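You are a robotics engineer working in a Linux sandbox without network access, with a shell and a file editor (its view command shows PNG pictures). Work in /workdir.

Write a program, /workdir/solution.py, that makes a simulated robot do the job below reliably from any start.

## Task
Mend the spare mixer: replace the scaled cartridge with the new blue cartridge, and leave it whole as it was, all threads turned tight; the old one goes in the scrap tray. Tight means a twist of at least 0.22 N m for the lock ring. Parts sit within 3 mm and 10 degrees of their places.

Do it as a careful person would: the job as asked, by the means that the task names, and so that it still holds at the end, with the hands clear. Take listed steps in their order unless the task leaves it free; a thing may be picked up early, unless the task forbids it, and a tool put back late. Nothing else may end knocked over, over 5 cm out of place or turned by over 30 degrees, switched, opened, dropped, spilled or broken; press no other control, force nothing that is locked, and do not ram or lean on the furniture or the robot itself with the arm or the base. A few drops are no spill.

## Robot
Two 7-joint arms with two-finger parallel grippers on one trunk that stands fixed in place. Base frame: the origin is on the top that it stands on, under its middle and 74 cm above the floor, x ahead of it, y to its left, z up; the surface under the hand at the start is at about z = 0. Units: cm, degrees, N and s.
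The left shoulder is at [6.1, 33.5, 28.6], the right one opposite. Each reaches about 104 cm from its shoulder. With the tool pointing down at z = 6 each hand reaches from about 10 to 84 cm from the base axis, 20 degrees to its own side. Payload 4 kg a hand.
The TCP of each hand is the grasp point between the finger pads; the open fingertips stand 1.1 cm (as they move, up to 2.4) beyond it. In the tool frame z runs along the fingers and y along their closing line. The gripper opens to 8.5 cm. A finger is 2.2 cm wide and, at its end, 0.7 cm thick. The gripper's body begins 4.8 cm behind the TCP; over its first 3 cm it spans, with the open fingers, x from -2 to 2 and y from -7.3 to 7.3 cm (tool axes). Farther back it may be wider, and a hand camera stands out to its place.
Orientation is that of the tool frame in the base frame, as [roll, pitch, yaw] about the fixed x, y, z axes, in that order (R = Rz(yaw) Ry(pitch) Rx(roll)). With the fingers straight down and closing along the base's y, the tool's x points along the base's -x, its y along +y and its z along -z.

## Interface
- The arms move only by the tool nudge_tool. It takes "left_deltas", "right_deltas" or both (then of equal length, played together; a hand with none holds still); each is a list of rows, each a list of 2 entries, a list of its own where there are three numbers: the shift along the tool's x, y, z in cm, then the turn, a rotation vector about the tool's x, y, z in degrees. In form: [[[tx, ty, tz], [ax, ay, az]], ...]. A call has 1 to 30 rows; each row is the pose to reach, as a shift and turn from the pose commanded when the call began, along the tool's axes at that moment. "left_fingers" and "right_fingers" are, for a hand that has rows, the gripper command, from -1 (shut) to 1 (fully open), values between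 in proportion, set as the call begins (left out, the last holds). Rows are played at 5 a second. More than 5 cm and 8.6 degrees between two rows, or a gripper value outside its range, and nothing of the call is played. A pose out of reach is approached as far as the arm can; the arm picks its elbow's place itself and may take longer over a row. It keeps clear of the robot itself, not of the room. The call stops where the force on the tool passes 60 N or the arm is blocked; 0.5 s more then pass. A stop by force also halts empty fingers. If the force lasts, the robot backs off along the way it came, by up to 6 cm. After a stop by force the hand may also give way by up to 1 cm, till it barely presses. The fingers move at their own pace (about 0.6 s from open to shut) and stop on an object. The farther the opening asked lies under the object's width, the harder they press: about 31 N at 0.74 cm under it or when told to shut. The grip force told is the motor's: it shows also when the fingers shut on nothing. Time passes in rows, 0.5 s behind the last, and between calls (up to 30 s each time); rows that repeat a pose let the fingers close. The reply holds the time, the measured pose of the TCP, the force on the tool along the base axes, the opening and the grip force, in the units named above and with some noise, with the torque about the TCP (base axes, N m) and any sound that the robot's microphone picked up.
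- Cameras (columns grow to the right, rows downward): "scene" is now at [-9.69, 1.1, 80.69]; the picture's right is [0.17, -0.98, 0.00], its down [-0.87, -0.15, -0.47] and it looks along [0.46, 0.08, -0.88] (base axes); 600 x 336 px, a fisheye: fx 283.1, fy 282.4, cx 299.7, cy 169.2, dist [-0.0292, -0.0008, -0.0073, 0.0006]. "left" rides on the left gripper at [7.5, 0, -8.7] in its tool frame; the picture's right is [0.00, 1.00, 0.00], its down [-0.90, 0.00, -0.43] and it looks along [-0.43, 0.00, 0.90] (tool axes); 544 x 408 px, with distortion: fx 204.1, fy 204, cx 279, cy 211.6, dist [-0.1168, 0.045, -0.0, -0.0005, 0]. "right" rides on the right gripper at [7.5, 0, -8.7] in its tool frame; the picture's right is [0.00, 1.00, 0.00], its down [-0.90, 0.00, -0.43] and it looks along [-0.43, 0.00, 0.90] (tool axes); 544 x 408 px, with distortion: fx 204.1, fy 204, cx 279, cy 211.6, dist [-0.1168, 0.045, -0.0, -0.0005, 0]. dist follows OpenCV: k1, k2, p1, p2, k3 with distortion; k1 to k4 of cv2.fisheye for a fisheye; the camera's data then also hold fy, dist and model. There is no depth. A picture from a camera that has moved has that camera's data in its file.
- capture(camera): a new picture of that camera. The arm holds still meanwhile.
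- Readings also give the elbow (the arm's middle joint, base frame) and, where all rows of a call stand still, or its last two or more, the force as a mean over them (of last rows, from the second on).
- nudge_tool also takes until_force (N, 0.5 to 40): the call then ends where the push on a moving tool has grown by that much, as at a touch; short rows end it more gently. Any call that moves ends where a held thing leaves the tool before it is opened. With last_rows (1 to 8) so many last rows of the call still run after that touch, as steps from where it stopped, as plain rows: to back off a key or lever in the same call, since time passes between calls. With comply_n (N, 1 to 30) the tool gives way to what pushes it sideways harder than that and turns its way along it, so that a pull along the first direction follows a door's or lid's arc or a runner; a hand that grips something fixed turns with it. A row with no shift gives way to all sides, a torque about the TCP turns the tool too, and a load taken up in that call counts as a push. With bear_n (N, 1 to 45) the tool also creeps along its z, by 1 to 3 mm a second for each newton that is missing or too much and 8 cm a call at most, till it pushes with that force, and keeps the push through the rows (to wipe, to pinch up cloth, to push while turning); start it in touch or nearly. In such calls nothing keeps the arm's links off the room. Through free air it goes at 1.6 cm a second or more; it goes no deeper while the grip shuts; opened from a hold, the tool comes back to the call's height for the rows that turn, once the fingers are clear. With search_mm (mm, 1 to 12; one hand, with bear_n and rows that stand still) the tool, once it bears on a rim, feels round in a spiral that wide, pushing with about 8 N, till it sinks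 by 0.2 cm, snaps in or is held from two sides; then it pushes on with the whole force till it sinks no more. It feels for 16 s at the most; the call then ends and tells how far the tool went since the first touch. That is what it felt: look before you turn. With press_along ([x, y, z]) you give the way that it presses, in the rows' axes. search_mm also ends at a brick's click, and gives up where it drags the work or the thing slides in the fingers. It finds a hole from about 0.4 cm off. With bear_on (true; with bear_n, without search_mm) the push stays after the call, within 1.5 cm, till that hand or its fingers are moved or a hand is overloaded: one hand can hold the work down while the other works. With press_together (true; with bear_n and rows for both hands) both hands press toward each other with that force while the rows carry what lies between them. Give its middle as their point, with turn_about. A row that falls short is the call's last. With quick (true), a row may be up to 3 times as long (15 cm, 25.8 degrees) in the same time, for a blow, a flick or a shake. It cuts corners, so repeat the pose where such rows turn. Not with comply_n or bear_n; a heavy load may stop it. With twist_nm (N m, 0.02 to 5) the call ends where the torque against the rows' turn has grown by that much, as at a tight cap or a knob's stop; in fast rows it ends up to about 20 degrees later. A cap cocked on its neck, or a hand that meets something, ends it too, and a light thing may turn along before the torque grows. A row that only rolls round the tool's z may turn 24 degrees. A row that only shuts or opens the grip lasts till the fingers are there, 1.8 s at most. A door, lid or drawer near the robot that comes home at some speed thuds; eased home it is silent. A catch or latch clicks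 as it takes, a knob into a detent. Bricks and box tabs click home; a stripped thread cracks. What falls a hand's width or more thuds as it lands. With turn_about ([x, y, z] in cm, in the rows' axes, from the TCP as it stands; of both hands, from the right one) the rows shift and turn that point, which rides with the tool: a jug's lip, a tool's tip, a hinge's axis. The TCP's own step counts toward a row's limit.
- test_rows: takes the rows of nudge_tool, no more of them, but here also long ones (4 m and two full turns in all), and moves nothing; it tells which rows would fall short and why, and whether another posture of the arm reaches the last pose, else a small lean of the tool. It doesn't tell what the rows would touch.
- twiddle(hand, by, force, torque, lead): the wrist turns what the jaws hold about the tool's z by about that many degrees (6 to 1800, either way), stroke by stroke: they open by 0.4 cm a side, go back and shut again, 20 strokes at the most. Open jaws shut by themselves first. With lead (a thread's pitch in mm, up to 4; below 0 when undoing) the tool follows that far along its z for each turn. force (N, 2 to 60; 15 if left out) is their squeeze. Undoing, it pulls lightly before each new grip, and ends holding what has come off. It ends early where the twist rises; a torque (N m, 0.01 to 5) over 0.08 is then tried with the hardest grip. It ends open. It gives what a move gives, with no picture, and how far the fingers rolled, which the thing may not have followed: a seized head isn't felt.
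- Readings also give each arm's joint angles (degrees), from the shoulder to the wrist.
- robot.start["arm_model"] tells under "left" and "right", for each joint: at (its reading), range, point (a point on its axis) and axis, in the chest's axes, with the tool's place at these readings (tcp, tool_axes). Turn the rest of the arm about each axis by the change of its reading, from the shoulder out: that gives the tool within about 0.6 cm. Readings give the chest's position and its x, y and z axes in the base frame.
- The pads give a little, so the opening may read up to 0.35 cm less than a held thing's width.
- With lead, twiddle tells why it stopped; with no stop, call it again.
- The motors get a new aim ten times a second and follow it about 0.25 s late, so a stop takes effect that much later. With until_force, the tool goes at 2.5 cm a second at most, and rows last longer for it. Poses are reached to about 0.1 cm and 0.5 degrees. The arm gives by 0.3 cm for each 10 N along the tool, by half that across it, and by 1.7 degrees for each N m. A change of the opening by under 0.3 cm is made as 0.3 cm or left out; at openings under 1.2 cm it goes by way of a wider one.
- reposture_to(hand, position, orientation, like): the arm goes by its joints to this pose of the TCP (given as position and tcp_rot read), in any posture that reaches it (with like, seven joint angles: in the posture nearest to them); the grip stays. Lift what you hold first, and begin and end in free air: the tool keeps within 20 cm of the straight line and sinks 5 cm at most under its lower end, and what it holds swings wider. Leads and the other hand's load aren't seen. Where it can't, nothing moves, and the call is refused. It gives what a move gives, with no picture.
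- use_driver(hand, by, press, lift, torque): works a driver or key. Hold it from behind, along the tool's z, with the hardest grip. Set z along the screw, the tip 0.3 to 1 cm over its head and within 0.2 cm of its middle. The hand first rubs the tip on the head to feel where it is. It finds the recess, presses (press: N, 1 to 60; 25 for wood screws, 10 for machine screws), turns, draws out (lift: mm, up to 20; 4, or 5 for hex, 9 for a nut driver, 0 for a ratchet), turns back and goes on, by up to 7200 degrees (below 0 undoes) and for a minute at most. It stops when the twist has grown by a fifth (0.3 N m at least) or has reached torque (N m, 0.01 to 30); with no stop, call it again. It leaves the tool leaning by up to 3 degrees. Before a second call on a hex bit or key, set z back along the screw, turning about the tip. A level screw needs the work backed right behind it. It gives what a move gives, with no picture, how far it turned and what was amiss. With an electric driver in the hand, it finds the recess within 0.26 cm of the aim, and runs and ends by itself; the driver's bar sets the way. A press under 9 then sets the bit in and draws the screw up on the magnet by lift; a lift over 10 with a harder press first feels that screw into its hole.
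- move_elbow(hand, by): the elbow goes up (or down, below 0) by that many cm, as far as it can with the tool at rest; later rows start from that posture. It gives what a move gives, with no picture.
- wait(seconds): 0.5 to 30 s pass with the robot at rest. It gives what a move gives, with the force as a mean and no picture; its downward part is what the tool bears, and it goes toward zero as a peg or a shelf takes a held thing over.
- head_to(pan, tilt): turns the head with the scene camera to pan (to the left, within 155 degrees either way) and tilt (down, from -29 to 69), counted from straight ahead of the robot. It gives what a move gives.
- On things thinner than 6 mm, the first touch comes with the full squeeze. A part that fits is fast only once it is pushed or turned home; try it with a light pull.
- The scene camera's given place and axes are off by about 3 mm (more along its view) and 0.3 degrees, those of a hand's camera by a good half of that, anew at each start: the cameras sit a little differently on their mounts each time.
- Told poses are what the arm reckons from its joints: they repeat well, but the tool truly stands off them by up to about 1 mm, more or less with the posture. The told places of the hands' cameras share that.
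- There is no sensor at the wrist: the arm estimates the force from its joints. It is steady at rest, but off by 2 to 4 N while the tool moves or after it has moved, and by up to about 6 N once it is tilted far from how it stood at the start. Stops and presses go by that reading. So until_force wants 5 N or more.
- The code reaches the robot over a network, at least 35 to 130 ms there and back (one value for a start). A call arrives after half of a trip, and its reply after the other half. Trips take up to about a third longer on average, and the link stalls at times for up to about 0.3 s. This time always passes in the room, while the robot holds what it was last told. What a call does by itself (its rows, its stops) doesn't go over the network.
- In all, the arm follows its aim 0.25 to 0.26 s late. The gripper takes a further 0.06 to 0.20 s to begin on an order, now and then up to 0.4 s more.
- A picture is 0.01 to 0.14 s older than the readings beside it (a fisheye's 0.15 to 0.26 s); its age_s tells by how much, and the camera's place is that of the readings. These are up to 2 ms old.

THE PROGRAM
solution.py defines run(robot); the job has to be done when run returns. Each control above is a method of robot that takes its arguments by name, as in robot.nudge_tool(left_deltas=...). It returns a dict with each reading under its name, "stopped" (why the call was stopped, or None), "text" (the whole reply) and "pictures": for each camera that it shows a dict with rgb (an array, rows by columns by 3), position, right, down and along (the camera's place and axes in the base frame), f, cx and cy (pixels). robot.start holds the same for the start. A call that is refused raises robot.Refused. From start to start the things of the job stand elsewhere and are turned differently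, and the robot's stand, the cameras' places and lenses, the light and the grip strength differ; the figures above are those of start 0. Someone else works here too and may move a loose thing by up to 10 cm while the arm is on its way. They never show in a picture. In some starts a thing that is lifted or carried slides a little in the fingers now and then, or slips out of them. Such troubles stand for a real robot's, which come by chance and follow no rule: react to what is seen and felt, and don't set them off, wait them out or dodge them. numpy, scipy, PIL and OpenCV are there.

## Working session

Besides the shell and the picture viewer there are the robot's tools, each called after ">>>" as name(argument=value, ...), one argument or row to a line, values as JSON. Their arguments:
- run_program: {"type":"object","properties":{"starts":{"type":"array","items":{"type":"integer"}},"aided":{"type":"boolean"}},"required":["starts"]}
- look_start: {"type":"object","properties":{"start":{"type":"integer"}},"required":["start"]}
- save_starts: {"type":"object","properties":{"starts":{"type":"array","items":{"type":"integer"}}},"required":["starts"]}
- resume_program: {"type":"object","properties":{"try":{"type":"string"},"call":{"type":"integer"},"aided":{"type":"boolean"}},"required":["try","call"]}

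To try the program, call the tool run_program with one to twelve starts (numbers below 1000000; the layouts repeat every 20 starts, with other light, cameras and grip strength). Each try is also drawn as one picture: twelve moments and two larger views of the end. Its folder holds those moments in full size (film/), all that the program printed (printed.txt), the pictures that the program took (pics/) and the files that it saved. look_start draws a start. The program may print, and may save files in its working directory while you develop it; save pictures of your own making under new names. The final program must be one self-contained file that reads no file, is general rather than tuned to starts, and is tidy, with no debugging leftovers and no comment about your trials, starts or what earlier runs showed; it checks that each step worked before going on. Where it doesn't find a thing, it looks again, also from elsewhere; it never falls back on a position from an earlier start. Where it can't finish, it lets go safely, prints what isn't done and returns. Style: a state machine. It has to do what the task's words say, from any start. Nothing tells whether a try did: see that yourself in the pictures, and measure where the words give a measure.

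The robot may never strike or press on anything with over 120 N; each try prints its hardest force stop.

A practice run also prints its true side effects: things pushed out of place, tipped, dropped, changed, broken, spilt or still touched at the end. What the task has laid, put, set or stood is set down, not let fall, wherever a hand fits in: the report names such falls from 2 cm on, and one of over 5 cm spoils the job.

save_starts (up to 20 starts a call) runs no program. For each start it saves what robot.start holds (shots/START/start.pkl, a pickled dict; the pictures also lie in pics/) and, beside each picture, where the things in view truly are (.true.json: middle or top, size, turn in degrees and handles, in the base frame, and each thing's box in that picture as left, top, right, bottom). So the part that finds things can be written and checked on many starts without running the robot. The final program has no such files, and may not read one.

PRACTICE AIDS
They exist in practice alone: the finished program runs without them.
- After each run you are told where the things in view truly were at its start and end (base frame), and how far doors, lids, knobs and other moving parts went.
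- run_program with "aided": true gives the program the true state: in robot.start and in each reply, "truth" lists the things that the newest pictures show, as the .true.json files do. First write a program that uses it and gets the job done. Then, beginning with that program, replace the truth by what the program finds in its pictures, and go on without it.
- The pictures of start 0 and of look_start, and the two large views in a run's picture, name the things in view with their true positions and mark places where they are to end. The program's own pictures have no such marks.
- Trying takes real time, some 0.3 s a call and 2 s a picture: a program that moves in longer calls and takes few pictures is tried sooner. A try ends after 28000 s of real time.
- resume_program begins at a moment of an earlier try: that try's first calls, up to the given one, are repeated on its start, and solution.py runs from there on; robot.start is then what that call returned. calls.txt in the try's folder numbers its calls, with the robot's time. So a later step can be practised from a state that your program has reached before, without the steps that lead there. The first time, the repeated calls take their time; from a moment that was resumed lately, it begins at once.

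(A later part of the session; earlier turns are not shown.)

```bash
cd /workdir; sed -n 400,800p dev/sol.py
```

```text
        if not self.fisheye:
            mask[FINGER_ROW:] = 0
        origin = (self.position + self.axes[2] * (z - self.position[Z]) / self.axes[2, Z])[:2] - reach
        ticks = np.arange(0, 2 * reach, step)
        xs, ys = np.meshgrid(ticks + origin[X], ticks + origin[Y])
        plan = np.uint8(self.read(self.project(np.dstack([xs, ys, 0 * xs + z])), mask)[..., 0] > 0.5)
        for operation, size in ((cv2.MORPH_OPEN, 0.3), (cv2.MORPH_CLOSE, bridge)):
            plan = cv2.morphologyEx(plan, operation, np.ones((int(size / step) | 1,) * 2, np.uint8))
        found = []
        for contour in cv2.findContours(plan, cv2.RETR_EXTERNAL, cv2.CHAIN_APPROX_SIMPLE)[0]:
            if cv2.contourArea(contour) * step ** 2 < 2:
                continue
            filled = cv2.drawContours(np.zeros_like(plan), [contour], 0, 1, -1)
            depth = cv2.distanceTransform(filled, cv2.DIST_L2, 5)
            middle, core = (np.argwhere(patch).mean(0)[::-1] * step + origin
                            for patch in (filled, depth > 0.95 * depth.max()))
            centre, size, yaw = cv2.minAreaRect(contour)
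            pose = make_pose(np.multiply(centre, step) + origin, z, yaw + 90 * (size[1] > size[0]))
            box = Box(pose, (max(size) * step / 2, min(size) * step / 2))
            found.append(Blob(filled.sum() * step ** 2, middle, core, depth.max() * step, box))
        return sorted(found, key=lambda blob: -blob.area)

    def edge_strength(self, pixels, along, sense, offsets):
        """How clearly an edge of the given sense shows at each offset across each point."""
        across = along @ [[0, 1], [-1, 0]]
        grid = (pixels[:, None, None] + offsets[:, None, None] * across[:, None, None]
                + np.array([[-1], [0], [1]]) * along[:, None, None])
        step = offsets[1] - offsets[0]
        slope = gaussian_filter1d(self.read(grid).mean(2), 0.7 / step, axis=1, order=1)
        slope *= WEIGHTS / step
        return np.where(sense.any(1)[:, None], np.maximum((slope * sense[:, None]).sum(2), 0),
                        np.linalg.norm(slope, axis=2))

    def fit(self, edges, pose, reach=0.8, turn=0):
        """Shift and turn a model onto the picture. Gives its pose and the share of it that shows."""
        model = np.vstack([points for points, _ in edges])
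        member = np.repeat(np.eye(len(edges)), [len(points) for points, _ in edges], axis=0)
        sense = member @ [change for _, change in edges]
        free = [X, Y, YAW] if turn else [X, Y]
        each, step = np.arange(len(model)), 0.25
        pose, swell = np.array(pose, float), np.zeros(len(edges))

        def measure(moves):
            pixels = self.project(place(pose, model[:, :3]))
            along = self.project(place(pose, model[:, :3] + 0.01 * model[:, 3:])) - pixels
            along /= np.linalg.norm(along, axis=1, keepdims=True)
            nudged = [self.project(place(pose + 0.01 * unit, model[:, :3])) for unit in np.eye(6)[:4]]
            rates = ((np.array(nudged) - pixels) * (along @ [[0, 1], [-1, 0]])).sum(2).T / 0.01
            span = int((np.abs(moves @ rates.T).max() + 5) / step)
            offsets = np.arange(-span, span + 1) * step
            return rates, offsets, self.edge_strength(pixels, along, sense, offsets)

        shifts = np.arange(-reach, reach + 0.01, 0.06)
        moves = np.stack(np.meshgrid(shifts, shifts, 0, np.arange(-turn, turn + 1)), -1).reshape(-1, 4)
        rates, offsets, strength = measure(moves)
        index = np.rint((moves @ rates.T - offsets[0]) / step).astype(int)
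        pose[:4] += moves[np.tanh(strength / 0.15)[each, index].mean(1).argmax()]

        for _ in range(3):
            rates, offsets, strength = measure(np.zeros(4))
            inner = strength[:, 1:-1]
            peaks = inner * (inner >= strength[:, :-2]) * (inner > strength[:, 2:])
            near = np.exp(-0.5 * ((offsets[1:-1] - (member @ swell)[:, None]) / 1.2) ** 2)
            best = (peaks * near).argmax(1) + 1
            before, top, after = (strength[each, best + k] for k in (-1, 0, 1))
            seen = offsets[best] + step / 2 * (before - after) / np.minimum(before - 2 * top + after, -1e-6)
            trust = np.tanh(top / 0.12) ** 2 * (np.abs(seen) < 3)
            system = np.c_[rates[:, free], member]
            damping = np.diag([0.01] * len(free) + [1.5] * len(edges))
            answer = np.r_[np.zeros(len(free)), swell]
            for _ in range(6):
                weighted = system.T * trust / (1 + ((seen - system @ answer) / 0.5) ** 2) ** 2
                answer = np.linalg.solve(weighted @ system + damping, weighted @ seen)
            pose[free] += answer[:len(free)]
            swell = answer[len(free):]
        good = (top > 0.06) & (np.abs(seen - system @ answer) < 0.6) & (np.abs(seen) < 2)
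        return pose, np.mean(good @ member / member.sum(0))


def find_board(view):
    for blob in view.blobs(is_wood(view.smooth), BOARD_TOP, bridge=2.0, step=0.25, reach=60):
        if 26 < blob.box.half[0] < 30.5 and 12 < blob.box.half[1] < 15.5:
            blob.box.pose[YAW] = blob.box.pose[YAW] % 180
            return blob.box
    return None


def find_tray(view):
    for blob in view.blobs(is_red(view.smooth), TRAY_RIM - 0.5, bridge=1.0):
        if 4.5 < blob.box.half[0] < 7 and 3.5 < blob.box.half[1] < 6:
            return Box(at_height(blob.box.pose, TRAY_RIM), (5.5, 4.5), depth=TRAY_RIM - BOARD_TOP)
    return None


def find_surroundings(view, board):
    """Boxes round what lies off the board: past its ends, the wall, and the leaning leaflet."""
    def box(origin, ahead, left, half, top):
        return Box(at_height(shifted(origin, ahead, left), top), half, depth=top)

    length, width = board.half
    corner = shifted(board.pose, length, -width - 2)
    beyond = view.covered([box(board.pose, 0, -width - 13, (45, 10), BOARD_TOP)])
    for blob in view.blobs(view.sharp(8) & beyond, 0, bridge=3.0, step=0.2)[:1]:
        blob.box.pose[YAW] %= 180
        if blob.box.half[0] > 8 and abs(blob.box.pose[YAW] - board.pose[YAW]) < 15:
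            corner = shifted(blob.box.pose, *np.add(blob.box.half, (0.5, 1.0)))
    return [*(box(board.pose, end * (length + 30), 0, (15, 45), 14) for end in (-1, 1)),
            box(board.pose, 0, -width - 34, (60, 10), 30),
            *(box(corner, -40, -8.5 - top / 2, (40, 10), top) for top in range(3, 28, 3))]


def find_mixer(view, board):
    """The mixer's rough pose: a metal disc with the spout for a tail."""
    metal = is_chrome(view.smooth) | is_brass(view.smooth)
    inland = Box(board.pose, np.subtract(board.half, 1.0), depth=0)
    for blob in view.blobs(metal & view.covered([inland]), NECK_TOP):
        if 2.0 < blob.girth < 3.8 and blob.box.half[0] > 6:
            return make_pose(blob.core, yaw=bearing(blob.middle - blob.core))
    return None


def uppermost(view, mixer):
    """Tell the part on top of the mixer by the colours round its axis."""
    def zone(z, inner, outer):
        rings = [arc(radius, z)[:, :3] for radius in np.linspace(inner, outer, 4)]
        return np.median(view.colour_at(place(mixer, np.vstack(rings))), 0)

    collar, body, neck = zone(16.5, 0.8, 1.1), zone(15.5, 1.45, 1.65), zone(15.5, 1.92, 2.15)
    if neck[WARMTH] < 0.15:
        return HANDLE if is_chrome(collar) else DOME
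    if is_brass(body):
        return RING
    if is_blue(collar):
        return BLUE
    return OLD if collar[LIGHT] - neck[LIGHT] > -0.35 else None


def read_mixer(view, guess):
    """The mixer's pose and its uppermost part, from a picture taken straight above it."""
    fits = [(*view.fit(edges, guess), parts) for edges, parts in MIXER_TOPS]
    for pose, quality, parts in sorted(fits, key=lambda fitted: -fitted[1]):
        part = uppermost(view, pose)
        if quality > 0.45 and part in parts:
            along, across = np.meshgrid(np.linspace(4, 11, 30), np.linspace(-1.8, 1.8, 61))
            for _ in range(5):
                warmth = view.colour_at(place(pose, np.dstack([along, across, 0 * along + 13])))[..., WARMTH]
                spout = np.clip((0.09 - warmth) / 0.04, 0, 1)
                pose[YAW] += bearing([(spout * along).sum(), (spout * across).sum()])
            if 0.3 < spout.mean() < 0.8:
                return pose, part
    return None


def key_yaw(view, pose):
    """The yaw of a standing blue cartridge, whose key points away from the spout."""
    level = make_pose(pose, pose[Z])
    rims = [arc(radius, 3.6, count=360)[:, :3] for radius in (1.86, 1.93, 2.0)]
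    warmth = view.colour_at(place(level, rims))[..., WARMTH]
    blueness = np.clip(-warmth / 0.15, 0, 1).mean(0)
    return gaussian_filter1d(blueness, 5, mode="wrap").argmax() + 0.5 - 180


def handle_rest(view, guess):
    """The handle stands level, or has sunk onto its lever, which then looks shorter."""
    def sharpness(pose):
        along, across = np.meshgrid(np.arange(8.0, 8.75, 0.08), (-0.3, -0.1, 0.1, 0.3))
        end = view.colour_at(place(pose, np.dstack([along, across, 0 * along + 2.9]))).mean(0)
        return np.linalg.norm((end[3:] - end[:-3]) * [0.5, 3.5, 0], axis=1).max()

    level = view.fit(HANDLE.edges[:2], make_pose(guess, *guess[2:4]), reach=1.2, turn=8)[0]
    sunk = shifted(level, -0.55, 0) + make_pose(z=0.58, tilt=19)
    return max(level, sunk, key=sharpness)


def read_part(view, part, guess):
    """A standing part's pose and how well it fits, from a picture taken straight above it."""
    if part is BLUE:
        guess = view.fit(part.edges[:1], guess)[0]
        guess[YAW] = key_yaw(view, guess)
    elif part is HANDLE:
        guess = handle_rest(view, guess)
    turn = 8 if part.grip_turns else 0
    pose = view.fit(part.edges, guess, turn=turn)[0]
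    return view.fit(part.edges[:2], pose, reach=0.3, turn=turn // 4)


def support(views, maps, outline, axes, centres):
    """How much edge the pictures show along an outline in many poses, and its length in them."""
    total, length = np.zeros((2, len(axes)))
    for view, edges in zip(views, maps):
        sight = np.einsum("mi,mij->mj", view.position - centres, axes)
        facing = sight / np.linalg.norm(sight, axis=1, keepdims=True) @ outline[:, 6:9].T
        which, stroke = np.nonzero((facing > outline[:, 9]) & (facing < outline[:, 10]))
        ends = outline[stroke, :6].reshape(-1, 2, 3) @ axes[which].transpose(0, 2, 1)
        ends = view.project(ends + centres[which, None])
        right, down = (ends[:, 1] - ends[:, 0]).T
        column, row = np.rint(ends.mean(1)).clip(0, np.subtract(edges.shape[:0:-1], 1)).astype(int).T
        heading = np.rint(np.arctan2(down, right) * 8 / np.pi).astype(int) % 8
        total += np.bincount(which, np.hypot(right, down) * edges[heading, row, column], len(axes))
        length += np.bincount(which, np.hypot(right, down), len(axes))
    return total, length


def read_fallen(views, part, near, hidden, ground):
    """The pose of a part that may lie anyhow, and how clearly it shows, from several sides.

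    Poses are scattered round each of its rests, and the best are varied ever more finely.
    """
    random, scatter, brood = np.random.default_rng(0), 1500, 50
    middle = (part.skin.max(0) + part.skin.min(0)) / 2
    outline, skin = part.outline - np.r_[middle, middle, np.zeros(5)], part.skin[::2] - middle
    loose, fair, strict = zip(*(view.edge_maps(hidden, part.contrast) for view in views))
    rounds = ((loose, 16, 0.35), (loose, 12, 0.3), (fair, 8, 0.2), (fair, 6, 0.15),
              (strict, 4, 0.12), (strict, 3, 0.08), (strict, 2, 0.06), (strict, 1, 0.04))
    found = []
    for rest in part.rests:
        angles = np.c_[random.uniform(0, 360, scatter), np.tile(rest, (scatter, 1))]
        axes = Rotation.from_euler("ZYX", angles, degrees=True).as_matrix()
        spots = random.normal(near[:2], 1.5, (scatter, 2))
        centres = np.c_[spots, ground(spots) - (axes[:, Z] @ skin.T).min(1)]
        score = support(views, loose, outline, axes, centres)[0]
        for maps, keep, size in rounds:
            parents = np.repeat(np.argsort(-score)[:keep], brood)
            steps = random.normal(0, size, (len(parents), 6))
            steps[::brood] = 0
            axes = Rotation.from_rotvec(steps[:, 3:] / 3).as_matrix() @ axes[parents]
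            centres = centres[parents] + steps[:, :3]
            points = skin @ axes.transpose(0, 2, 1) + centres[:, None]
            centres[:, Z] += (ground(points, inset=0.6) - points[..., Z] - 0.25).max(1).clip(0)
            score, length = support(views, maps, outline, axes, centres)
            best = score.reshape(keep, brood).argmax(1) + brood * np.arange(keep)
            axes, centres, score, length = axes[best], centres[best], score[best], length[best]
        pose = np.r_[centres[0] - axes[0] @ middle, angles_of(axes[0])]
        found.append((score[0], pose, score[0] / length[0]))
    return max(found, key=lambda fitted: fitted[0])[1:]


# ---------------------------------------------------------------- moving

class Arm:
    """One arm, steered by poses of its hand."""

    def __init__(self, robot, side):
        self.robot, self.side, self.reply = robot, side, robot.start
        self.latched = False        # whether a part was last heard to snap on, not to pop off

    def reading(self, name):
        return self.reply[f"{self.side}_{name}"]

    @property
    def opening(self):
        return self.reading("opening")

    @property
    def tool(self):
        return Rotation.from_euler("xyz", self.reading("tcp_rot"), degrees=True).as_matrix()

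    @property
    def pose(self):
        return np.r_[self.reading("position"), angles_of(self.tool @ FLIP)]

    def rows(self, poses):
        rows, last = [], np.zeros(3)
        for pose in poses:
            turn = Rotation.from_matrix(self.tool.T @ frame(pose) @ FLIP).as_rotvec(degrees=True)
            long_way = turn * (1 - 360 / max(np.linalg.norm(turn), 1e-9))
            if turn @ last < 0 and np.linalg.norm(long_way - last) < np.linalg.norm(turn - last):
                turn = long_way
            rows.append([(self.tool.T @ (pose[:3] - self.pose[:3])).tolist(), turn.tolist()])
            last = turn
        return rows

    def way(self, goals, step, turn):
        """The poses along straight legs to the goals, with a pause at each corner."""
        poses, here = [], self.pose
        for goal in goals:
            leg = goal - here
            count = max(np.linalg.norm(leg[:3]) / step, (np.linalg.norm(leg[3:]) + 1) / turn)
            poses += [*np.linspace(here, goal, int(count) + 2)[1:], goal]
            here = goal
        return poses

    def play(self, rows, opening=None, **options):
        """Play rows. Gives why the call was stopped, if it was."""
        options[f"{self.side}_deltas"] = rows
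        if opening is not None:
            options[f"{self.side}_fingers"] = float(np.clip(opening / 4.25 - 1, -1, 1))
        self.reply = self.robot.nudge_tool(**options)
        for sound in re.findall("snap|pop", str(self.reply.get("heard"))):
            self.latched = sound == "snap"
        return self.reply["stopped"]

    def follow(self, goals, step=4.0, **options):
        poses = self.way(goals, step, 8.0)
        for first in range(0, len(poses), 30):
            if self.play(self.rows(poses[first:first + 30]), **options):
                break
        return self.reply["stopped"]

    def stay(self, rows=3, **options):
        return self.play([[[0, 0, 0], [0, 0, 0]]] * rows, **options)

    def roll(self, angle, rate, pitch=0.0, **options):
        """Turn the hand about its own axis, rising along a thread of this pitch."""
        turns = np.linspace(0, angle, int(abs(angle) / rate) + 2)[1:].tolist()
        return self.play([[[0, 0, -pitch * turn / 360], [0, 0, -turn]] for turn in turns], **options)

    def is_cramped(self):
        """Whether the arm has twisted, or the wrist is wound the wrong way for its yaws."""
        joints = self.reading("joint angles")
        wound = joints[6] + self.pose[YAW] - MID_YAW
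        return joints[1] < -15 or max(abs(joints[2]), abs(joints[4])) > 50 or abs(wound) > 150

    def raise_elbow(self):
        self.reply = self.robot.move_elbow(hand=self.side, by=40)

    def straighten(self):
        """Bring the elbow back up and the twisting joints back to their middle."""
        self.raise_elbow()
        like = [40, 10, 0, self.reading("joint angles")[3], 0, 60, 0]
        self.reply = self.robot.reposture_to(hand=self.side, position=self.reading("position"),
                                             orientation=[180, 0, MID_YAW - 180], like=like)

    def can_follow(self, goals):
        rows = self.rows(self.way(goals, 50.0, 80.0))
        return "every row is in reach" in self.robot.test_rows(**{f"{self.side}_deltas": rows})


def hand_balls(opening):
    """Balls (x, y, z, radius) that fill the hand and the wrist, in the hand's frame."""
    side = opening / 2
    half = [(-0.7, side + 0.45, -1.8, 0.45), (0.7, side + 0.45, -1.8, 0.45),
            (-0.6, side + 0.55, -0.4, 0.55), (0.6, side + 0.55, -0.4, 0.55),
            (0, side + 1.1, 1.8, 1.2), (0, side + 1.2, 4.6, 1.9), (0, 4.6, 7.2, 2.1),
            (0, 1.5, 6.8, 2.2), (-6, 2.2, 12.5, 2.5)]
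    middle = [(4.2, 0, 9.3, 2.0), (-8.3, 0, 9.3, 2.0), (-4.5, 0, 10, 2.0), (0, 0, 11, 4.2),
              (0, 0, 17, 4.5), (0, 0, 24, 5.0), (0, 0, 31, 6.5)]
    return np.vstack([half, np.multiply(half, [1, -1, 1, 1]), middle])


def underside(pose, balls):
    """The height of the lowest of the balls that ride on a pose."""
    return (place(pose, balls[:, :3])[:, Z] - balls[:, 3]).min()


def boxes_of(part, pose):
    """Upright boxes round a part."""
    boxes = []
    for x, bottom, top, radius in part.shape:
        foot, head = place(pose, [(x, 0, bottom), (x, 0, top)])
        height = abs(head[Z] - foot[Z]) + 2 * radius * np.hypot(*frame(pose)[:2, Z])
        middle = make_pose((foot + head) / 2, (foot[Z] + head[Z] + height) / 2, bearing(head - foot))
        boxes.append(Box(middle, (apart(foot, head) / 2, 0), radius, height))
    return boxes


def clearance(poses, balls, boxes):
    """The least gap between balls that ride on these poses and the boxes."""
    points = np.array([place(pose, balls[:, :3]) for pose in poses])
    gaps = np.array([(box.outside(points),
                      np.abs(points[..., Z] - box.pose[Z] + box.depth / 2) - box.depth / 2)
                     for box in boxes])
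    return (np.linalg.norm(np.maximum(gaps, 0), axis=1) - balls[:, 3]).min()


def hand_on(point, yaw, tilt, ground):
    """The hand with its pads on a point, or just so far above it that its tips clear the ground."""
    hand = backed(make_pose(point, point[Z], yaw, tilt), PADS)
    return raised(hand, max(ground - underside(hand, hand_balls(0)[:4]), 0))


class Hold:
    """How a part sits in the hand."""

    def __init__(self, part, pose, hand, width):
        self.part, self.width = part, width
        self.axes = frame(hand).T @ frame(pose)
        self.offset = frame(hand).T @ (pose[:3] - hand[:3])
        self.balls = np.c_[part.skin @ self.axes.T + self.offset, np.zeros(len(part.skin))]

    def hand_for(self, pose):
        axes = frame(pose) @ self.axes.T
        return np.r_[pose[:3] - axes @ self.offset, angles_of(axes)]

    def settled(self, hand, level):
        """The part's pose once it is let go there and stands upright on that level."""
        return make_pose(place(hand, self.offset), level, bearing(frame(hand) @ self.axes[:, X]))

    def fits(self, opening):
        """Whether the open hand is clear of the part."""
        hand = hand_balls(opening)
        return (cdist(self.balls[:, :3], hand[:, :3]) > hand[:, 3]).all()

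    def landings(self):
        """Poses of the hand over level ground to let go in, with their costs, the best first.

        The part is to settle upright, or else to lie square on its side, and hardly to fall.
        """
        upright = -np.degrees(np.arctan2(self.axes[X, Z], self.axes[Z, Z]))
        tilts = [tilt for tilt in (upright, upright - 90, upright + 90) if abs(tilt) < 80]
        side = np.sign(self.axes[Y, Z])
```

```bash
cd /workdir; sed -n 800,1160p dev/sol.py
```

```text
        side = np.sign(self.axes[Y, Z])
        rolls = (0, 45 * side, 60 * side) if abs(self.axes[Y, Z]) > 0.6 else (0,)
        balls, choices = hand_balls(self.width + 2), []
        for tilt, roll in product((*tilts, *range(-80, 81, 10)), rolls):
            hand = make_pose(tilt=tilt, roll=roll)
            lean = np.degrees(np.arccos(np.clip((frame(hand) @ self.axes)[Z, Z], -1, 1)))
            rest = -underside(hand, self.balls)
            fall = max(-0.1 - underside(hand, balls) - rest, 0)
            middle = place(hand, self.balls[:, :3].mean(0))[Z] + rest
            cost = lean if lean < self.part.steady else 100 + 3 * abs(lean - 90)
            choices.append((cost + 20 * fall + 4 * middle + 0.05 * abs(tilt), raised(hand, rest + fall)))
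        return sorted(choices, key=lambda choice: choice[0])


# ---------------------------------------------------------------- the job

class Job:
    """The state machine. Each state does one step and returns the next state."""

    def __init__(self, robot):
        self.robot = robot
        self.arm = Arm(robot, "left")
        self.gain = None                # the hand camera's white balance
        self.camera_error = np.zeros(3)
        self.board = self.tray = self.mixer = None
        self.surroundings = []
        self.top = HANDLE               # the mixer's uppermost part
        self.proud = 0.0                # how far that stands above its seat
        self.places = {}                # the poses of the loose parts
        self.held = None
        self.astray = None              # a part that has slipped from the hand
        self.rebuilding = False
        self.done = set()               # the parts that are where they are to end
        self.aim = None                 # the hand's last chosen goal
        self.failed_aims = []

    def run(self):
        state, troubles = self.find_work, Counter()
        for step in count():
            try:
                state = state()
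            except (Trouble, self.robot.Refused) as trouble:
                print(f"{state.__name__}: {trouble}")
                troubles[str(trouble)] += 1
                self.failed_aims += [] if self.aim is None else [self.aim]
                state = None if state == self.leave else self.recover
            if state is None:
                break
            if step > 150 or max(troubles.values(), default=0) > 5:
                state = self.leave
        missing = [part.name for part in (OLD, *STACK[1:]) if part not in self.done]
        print(f"Not done: {', '.join(missing)} not in place." if missing else "The mixer is mended.")

    # ------------------------------------------------------------ states

    def find_work(self):
        """Find the board with the head's camera and take the right hand out of the way."""
        for pan in (0, 25, -25):
            self.robot.head_to(pan=pan, tilt=62)
            picture = self.robot.capture(camera="scene")["pictures"]["scene"]
            board = find_board(View(picture, white_balance(picture["rgb"])))
            if board:
                idle = Arm(self.robot, "right")
                idle.raise_elbow()
                aside = make_pose(board.pose[:2] + [3, -43.5], CEILING - 1, -44)
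                if idle.follow([at_height(idle.pose, aside[Z]), aside]):
                    raise Trouble("the right hand is blocked")
                self.board = board
                return self.survey
        print("The board is not to be seen.")
        return None

    def survey(self):
        """Find the mixer and the tray from above, and learn the hand camera's error."""
        self.mixer = None
        self.ease_arm()
        for spot in self.vantages():
            view = self.look_down(spot, 40, yaw=0)
            self.board = find_board(view) or self.board
            self.tray = find_tray(view) or self.tray
            mixer = find_mixer(view, self.board)
            if mixer is not None and self.tray:
                break
        else:
            raise Trouble("the mixer or the tray is not to be seen")
        self.mixer, self.surroundings = mixer, find_surroundings(view, self.board)
        for guess in self.sightings(view, BLUE)[:1]:
            self.places.setdefault(BLUE, guess)
        first, first_axes = self.look_into_mixer(yaw=0), frame(self.arm.pose)
        second, second_axes = self.look_into_mixer(yaw=180), frame(self.arm.pose)
        error = np.linalg.lstsq((first_axes - second_axes)[:2, :2], (second - first)[:2], rcond=None)[0]
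        if np.linalg.norm(error) > 0.7:
            self.mixer = None
            raise Trouble("the mixer has moved")
        self.camera_error[:2] += error
        return self.inspect

    def inspect(self):
        """Look into the mixer and choose the next step."""
        self.ease_arm()
        self.look_into_mixer(yaw=90)
        if self.astray and self.astray is not self.top:
            return self.retrieve
        self.astray = None
        self.rebuilding = self.top is None or self.rebuilding and self.top is not OLD
        if not self.rebuilding:
            return self.unscrew if self.top is RING else self.take_off
        if OLD not in self.done:
            return self.scrap
        if self.top and self.top not in self.done:
            return self.tighten if self.top is RING else self.press_home
        return self.leave if self.top is HANDLE else self.put_on

    def take_off(self):
        """Pull the uppermost part off the mixer."""
        if self.top is OLD:
            self.look_at_tray()
        pose = raised(self.home(self.top), self.proud)
        hand = raised(pose, self.top.grip)
        self.reach_round(hand, self.top.width)
        self.grab(self.top, pose, hand, self.top.width)
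        return self.put_away

    def unscrew(self):
        """Undo the ring stroke by stroke until a light pull brings it off."""
        rise = max(self.feel(RING), 0.0)
        hand = make_pose(self.mixer, RING.seat + RING.grip + rise, STROKE[0])
        self.reach_round(hand, RING.width)
        self.pinch(RING.width)
        if rise < 0.3:
            self.arm.roll(20, 10)
        to_go, stops = THREAD_TURN * (rise < 0.3), 0
        while stops < 4 and to_go > -THREAD_TURN:
            if to_go <= 0 and self.pull_ring():
                return self.put_away
            hand[Z] = RING.seat + RING.grip + PITCH * (THREAD_TURN - max(to_go, 0)) / 360
            gone, stopped = self.turn_ring(hand, STROKE[1], rate=15)
            to_go -= gone
            stops = (stops if gone < 60 else 0) + stopped
        raise Trouble("the ring does not come off")

    def put_away(self):
        """Lift the held part clear of the mixer and set it down: in the tray, if it is scrap."""
        part = self.held.part
        self.move([raised(self.arm.pose, part.entry)], step=1.0)
        self.top = STACK[STACK.index(BLUE if part is OLD else part) - 1]
        self.proud = 0.0
        self.set_down()
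        return self.inspect

    def scrap(self):
        """See that the old cartridge is in the tray."""
        view = self.look_at_tray()
        grid = np.mgrid[-4:4:0.2, -3:3:0.2, 0:1].T[0]
        floor = place(at_height(self.tray.pose, TRAY_FLOOR + 1), grid)
        if is_scale(view.colour_at(floor)).mean() > 0.1:
            self.done.add(OLD)
        else:
            self.astray = OLD
        return self.inspect

    def retrieve(self):
        """Find a fallen part. Unless it stands ready to be taken, bring it into the open."""
        part = self.astray
        if part is OLD:
            self.astray = None
        pose = self.search(part)
        if part is not OLD and self.stands_ready(part, pose):
            self.astray = None
        elif self.take_as_it_lies(part, pose):
            self.set_down()
        else:
            self.drag(part, pose)
        return self.inspect

    def put_on(self):
        """Fetch the next part and lower it into its place."""
        part = STACK[STACK.index(self.top) + 1]
        self.astray = part
        self.pick_up(part)
        home = self.home(part)
        if not part.grip_turns:
            home[YAW] = self.arm.pose[YAW]
        hand = self.held.hand_for(home)
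        self.arm.latched = False
        above = raised(hand, part.entry + 1.4)
        self.travel(above)
        for x, y in PROBES:
            self.settle(shifted(above, x, y))
            if self.touch(hand[Z] - 0.8) < hand[Z] + part.caught:
                self.release()
                return self.inspect
            self.move([at_height(self.arm.pose, above[Z])], step=1.0)
        raise Trouble(f"the {part.name} does not go on")

    def tighten(self):
        """Screw the ring down stroke by stroke until it stops the wrist time after time."""
        hand = make_pose(self.mixer, RING.seat + RING.grip + PITCH * THREAD_TURN / 360, STROKE[1])
        self.reach_round(hand, RING.width)
        self.pinch(RING.width)
        self.touch(hand[Z] - 1.0)
        to_go, stops = THREAD_TURN, 0
        while stops < (3 if to_go < 100 else 6):
            if to_go < -THREAD_TURN:
                raise Trouble("the ring does not get tight")
            hand[Z] = RING.seat + RING.grip + PITCH * max(to_go, 0) / 360
            gone, stopped = self.turn_ring(hand, STROKE[0], rate=10)
            to_go -= gone
            stops = (stops if gone < 30 else 0) + stopped
        # The wrist springs back from a stop, so the last turn is an unguarded one forward.
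        self.arm.roll(-20, 5)
        self.release()
        if self.feel(RING) > 0.3:
            return self.unscrew
        self.done.add(RING)
        return self.inspect

    def press_home(self):
        """Press the uppermost part home, and feel and hear that it is."""
        for _ in range(3):
            self.proud = self.feel(self.top, press=27 if self.top.snaps else 12)
            if self.proud < 0.35 and (self.arm.latched or not self.top.snaps):
                self.proud = 0.0
                self.done.add(self.top)
                return self.inspect
        print(f"The {self.top.name} does not go home.")
        return self.take_off

    def recover(self):
        """Get the hand empty and clear after a step has failed."""
        self.let_go()
        if self.board is None:
            return self.find_work
        return self.survey if self.mixer is None else self.inspect

    def leave(self):
        """Take the empty hand clear of the work."""
        self.let_go()
        self.move([at_height(self.arm.pose, CEILING)])

    # ------------------------------------------------------------ what stands where

    def home(self, part):
        return at_height(self.mixer, part.seat)

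    def block(self):
        middle = place(self.mixer, (3.3, 0, 0))
        return Box(make_pose(middle, BLOCK_TOP, self.mixer[YAW]), (9.3, 5.5), depth=BLOCK_TOP - BOARD_TOP)

    def ground(self, xy, inset=0.0):
        """The height of what a loose part rests on at these places."""
        tops = {BLOCK_TOP: self.block(), TRAY_FLOOR: self.tray, BOARD_TOP: self.board}
        return np.select([box.outside(xy) < -inset for box in tops.values()], list(tops))

    def floors(self):
        return [self.board, Box(at_height(self.board.pose, 0), (100, 100))]

    def standing(self, but=None):
        """Boxes round the mixer's metal, the loose parts and the robot's own trunk."""
        top = STEM_TOP if self.top else NECK_TOP
        spout = make_pose(place(self.mixer, (8, 0, 0)), 14.3, self.mixer[YAW])
        boxes = [Box(at_height(self.mixer, top), rounding=2.9, depth=top - BLOCK_TOP),
                 Box(spout, (7, 0), 1.2, depth=5.0), TRUNK]
        if self.top is HANDLE:
            boxes += boxes_of(HANDLE, self.home(HANDLE))
        for part, pose in self.places.items():
            boxes += boxes_of(part, pose) if part is not but else []
        return boxes

    def obstacles(self, but=None):
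        """All that the hand keeps clear of."""
        if self.mixer is None:
            return [Box(at_height(self.board.pose, SAFE_HEIGHT - 6), self.board.half)]
        boxes = [self.block(), *self.standing(but), *self.surroundings]
        length, width = self.tray.half
        for x, y in ((length, 0), (-length, 0), (0, width), (0, -width)):
            middle = make_pose(place(self.tray.pose, (0.96 * x, 0.96 * y, 0)), TRAY_RIM, self.tray.pose[YAW])
            boxes.append(Box(middle, (length - abs(x), width - abs(y)), 0.25))
        return boxes

    def balls(self, opening):
        return np.vstack([hand_balls(opening), self.held.balls]) if self.held else hand_balls(opening)

    # ------------------------------------------------------------ looking

    def look(self):
        picture = self.robot.capture(camera="left")["pictures"]["left"]
        if self.gain is None:
            self.gain = white_balance(picture["rgb"])
        return View(picture, self.gain, frame(self.arm.pose) @ self.camera_error)

    def look_down(self, xy, height, yaw, turns=range(-150, 181, 30)):
        """Take a picture with the camera straight above a place, at about this height and yaw."""
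        rises = [rise for rise in (0, 3, 6, 10, 14) if height + rise - CAMERA[Z] <= CEILING]
        for rise, turn in sorted(product(rises, turns), key=lambda off: 25 * off[0] + abs(off[1])):
            hand = make_pose(xy, height + rise, wrap(yaw + turn, YAW_LOW))
            hand[:3] = place(hand, -CAMERA)
            if clearance([hand], hand_balls(8.5), self.obstacles()) > 1.2 and self.can_reach(hand):
                self.travel(hand, opening=8.5)
                return self.look()
        raise Trouble("no place to look from is in reach")

    def look_round(self, spot):
        """Pictures of a place from above and from the sides that can be reached."""
        views = []
        with suppress(Trouble):
            views.append(self.look_down(spot, spot[Z] + 18.5, 90))
        for yaw in (0, 90, 180, 270):
            side = shifted(make_pose(spot, yaw=yaw), 11, 0)
            with suppress(Trouble):
                views.append(self.look_down(side, spot[Z] + 18.5, yaw + 90, (0, 30, -30, 150, -150, 180)))
        return views

    def vantages(self):
        spots = [(0, 2), (0, 8), (-14, 2), (14, 2), (0, -6), (-14, -5), (14, -5), (0, 16), (0, -14)]
        return [place(self.board.pose, (*spot, 0)) for spot in spots]

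    def look_into_mixer(self, yaw):
        for _ in range(4):
            view = self.look_down(self.mixer, 32.5, yaw)
            seen = read_mixer(view, self.mixer)
            if seen:
                self.mixer, self.top = seen
                if apart(self.mixer, view.position) < 0.5:
                    return self.mixer
            elif (rough := find_mixer(view, self.board)) is not None:
                self.mixer = rough
            else:
                break
        self.mixer = None
        raise Trouble("the mixer is not where it was")

    def look_at_tray(self):
        for spot, height in [(self.tray.pose, 26), *((spot, 40) for spot in self.vantages())]:
            view = self.look_down(spot, height, yaw=90)
            if tray := find_tray(view):
                self.tray = tray
                return view
        raise Trouble("the tray is not to be seen")

    def sightings(self, view, part):
        """Rough poses of the patches in a picture that could be this part, the likeliest first."""
        around = Box(self.board.pose, np.add(self.board.half, (15, 24)), depth=0)
        mask = part.colour(view.smooth) & view.stands_out() & view.covered([around])
        mask &= ~view.covered(self.standing(but=part), 0.3) & ~view.covered(self.surroundings)
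        blobs = [blob for blob in view.blobs(closed(mask, 7), BOARD_TOP + 2, bridge=2.0)
                 if 0.2 < blob.area / part.area < 4 and blob.girth > 0.6]
        blobs.sort(key=lambda blob: abs(np.log(blob.area / part.area)))
        return [make_pose(blob.core, self.ground(blob.core), bearing(blob.middle - blob.core))
                for blob in blobs]

    def measure(self, part, guess):
        """A loose part's exact pose, if it is about where it is thought to be."""
        for _ in range(4):
            self.places[part] = guess
            height = max(guess[Z] + part.shape[-1][2] + 14.5, 19.7)
            view = self.look_down(guess, height, guess[YAW] if part is HANDLE else 90)
            pose, quality = read_part(view, part, at_height(guess, self.ground(guess)))
            if quality > 0.55 and apart(pose, view.position) < 0.5:
                self.places[part] = pose
                return pose
```

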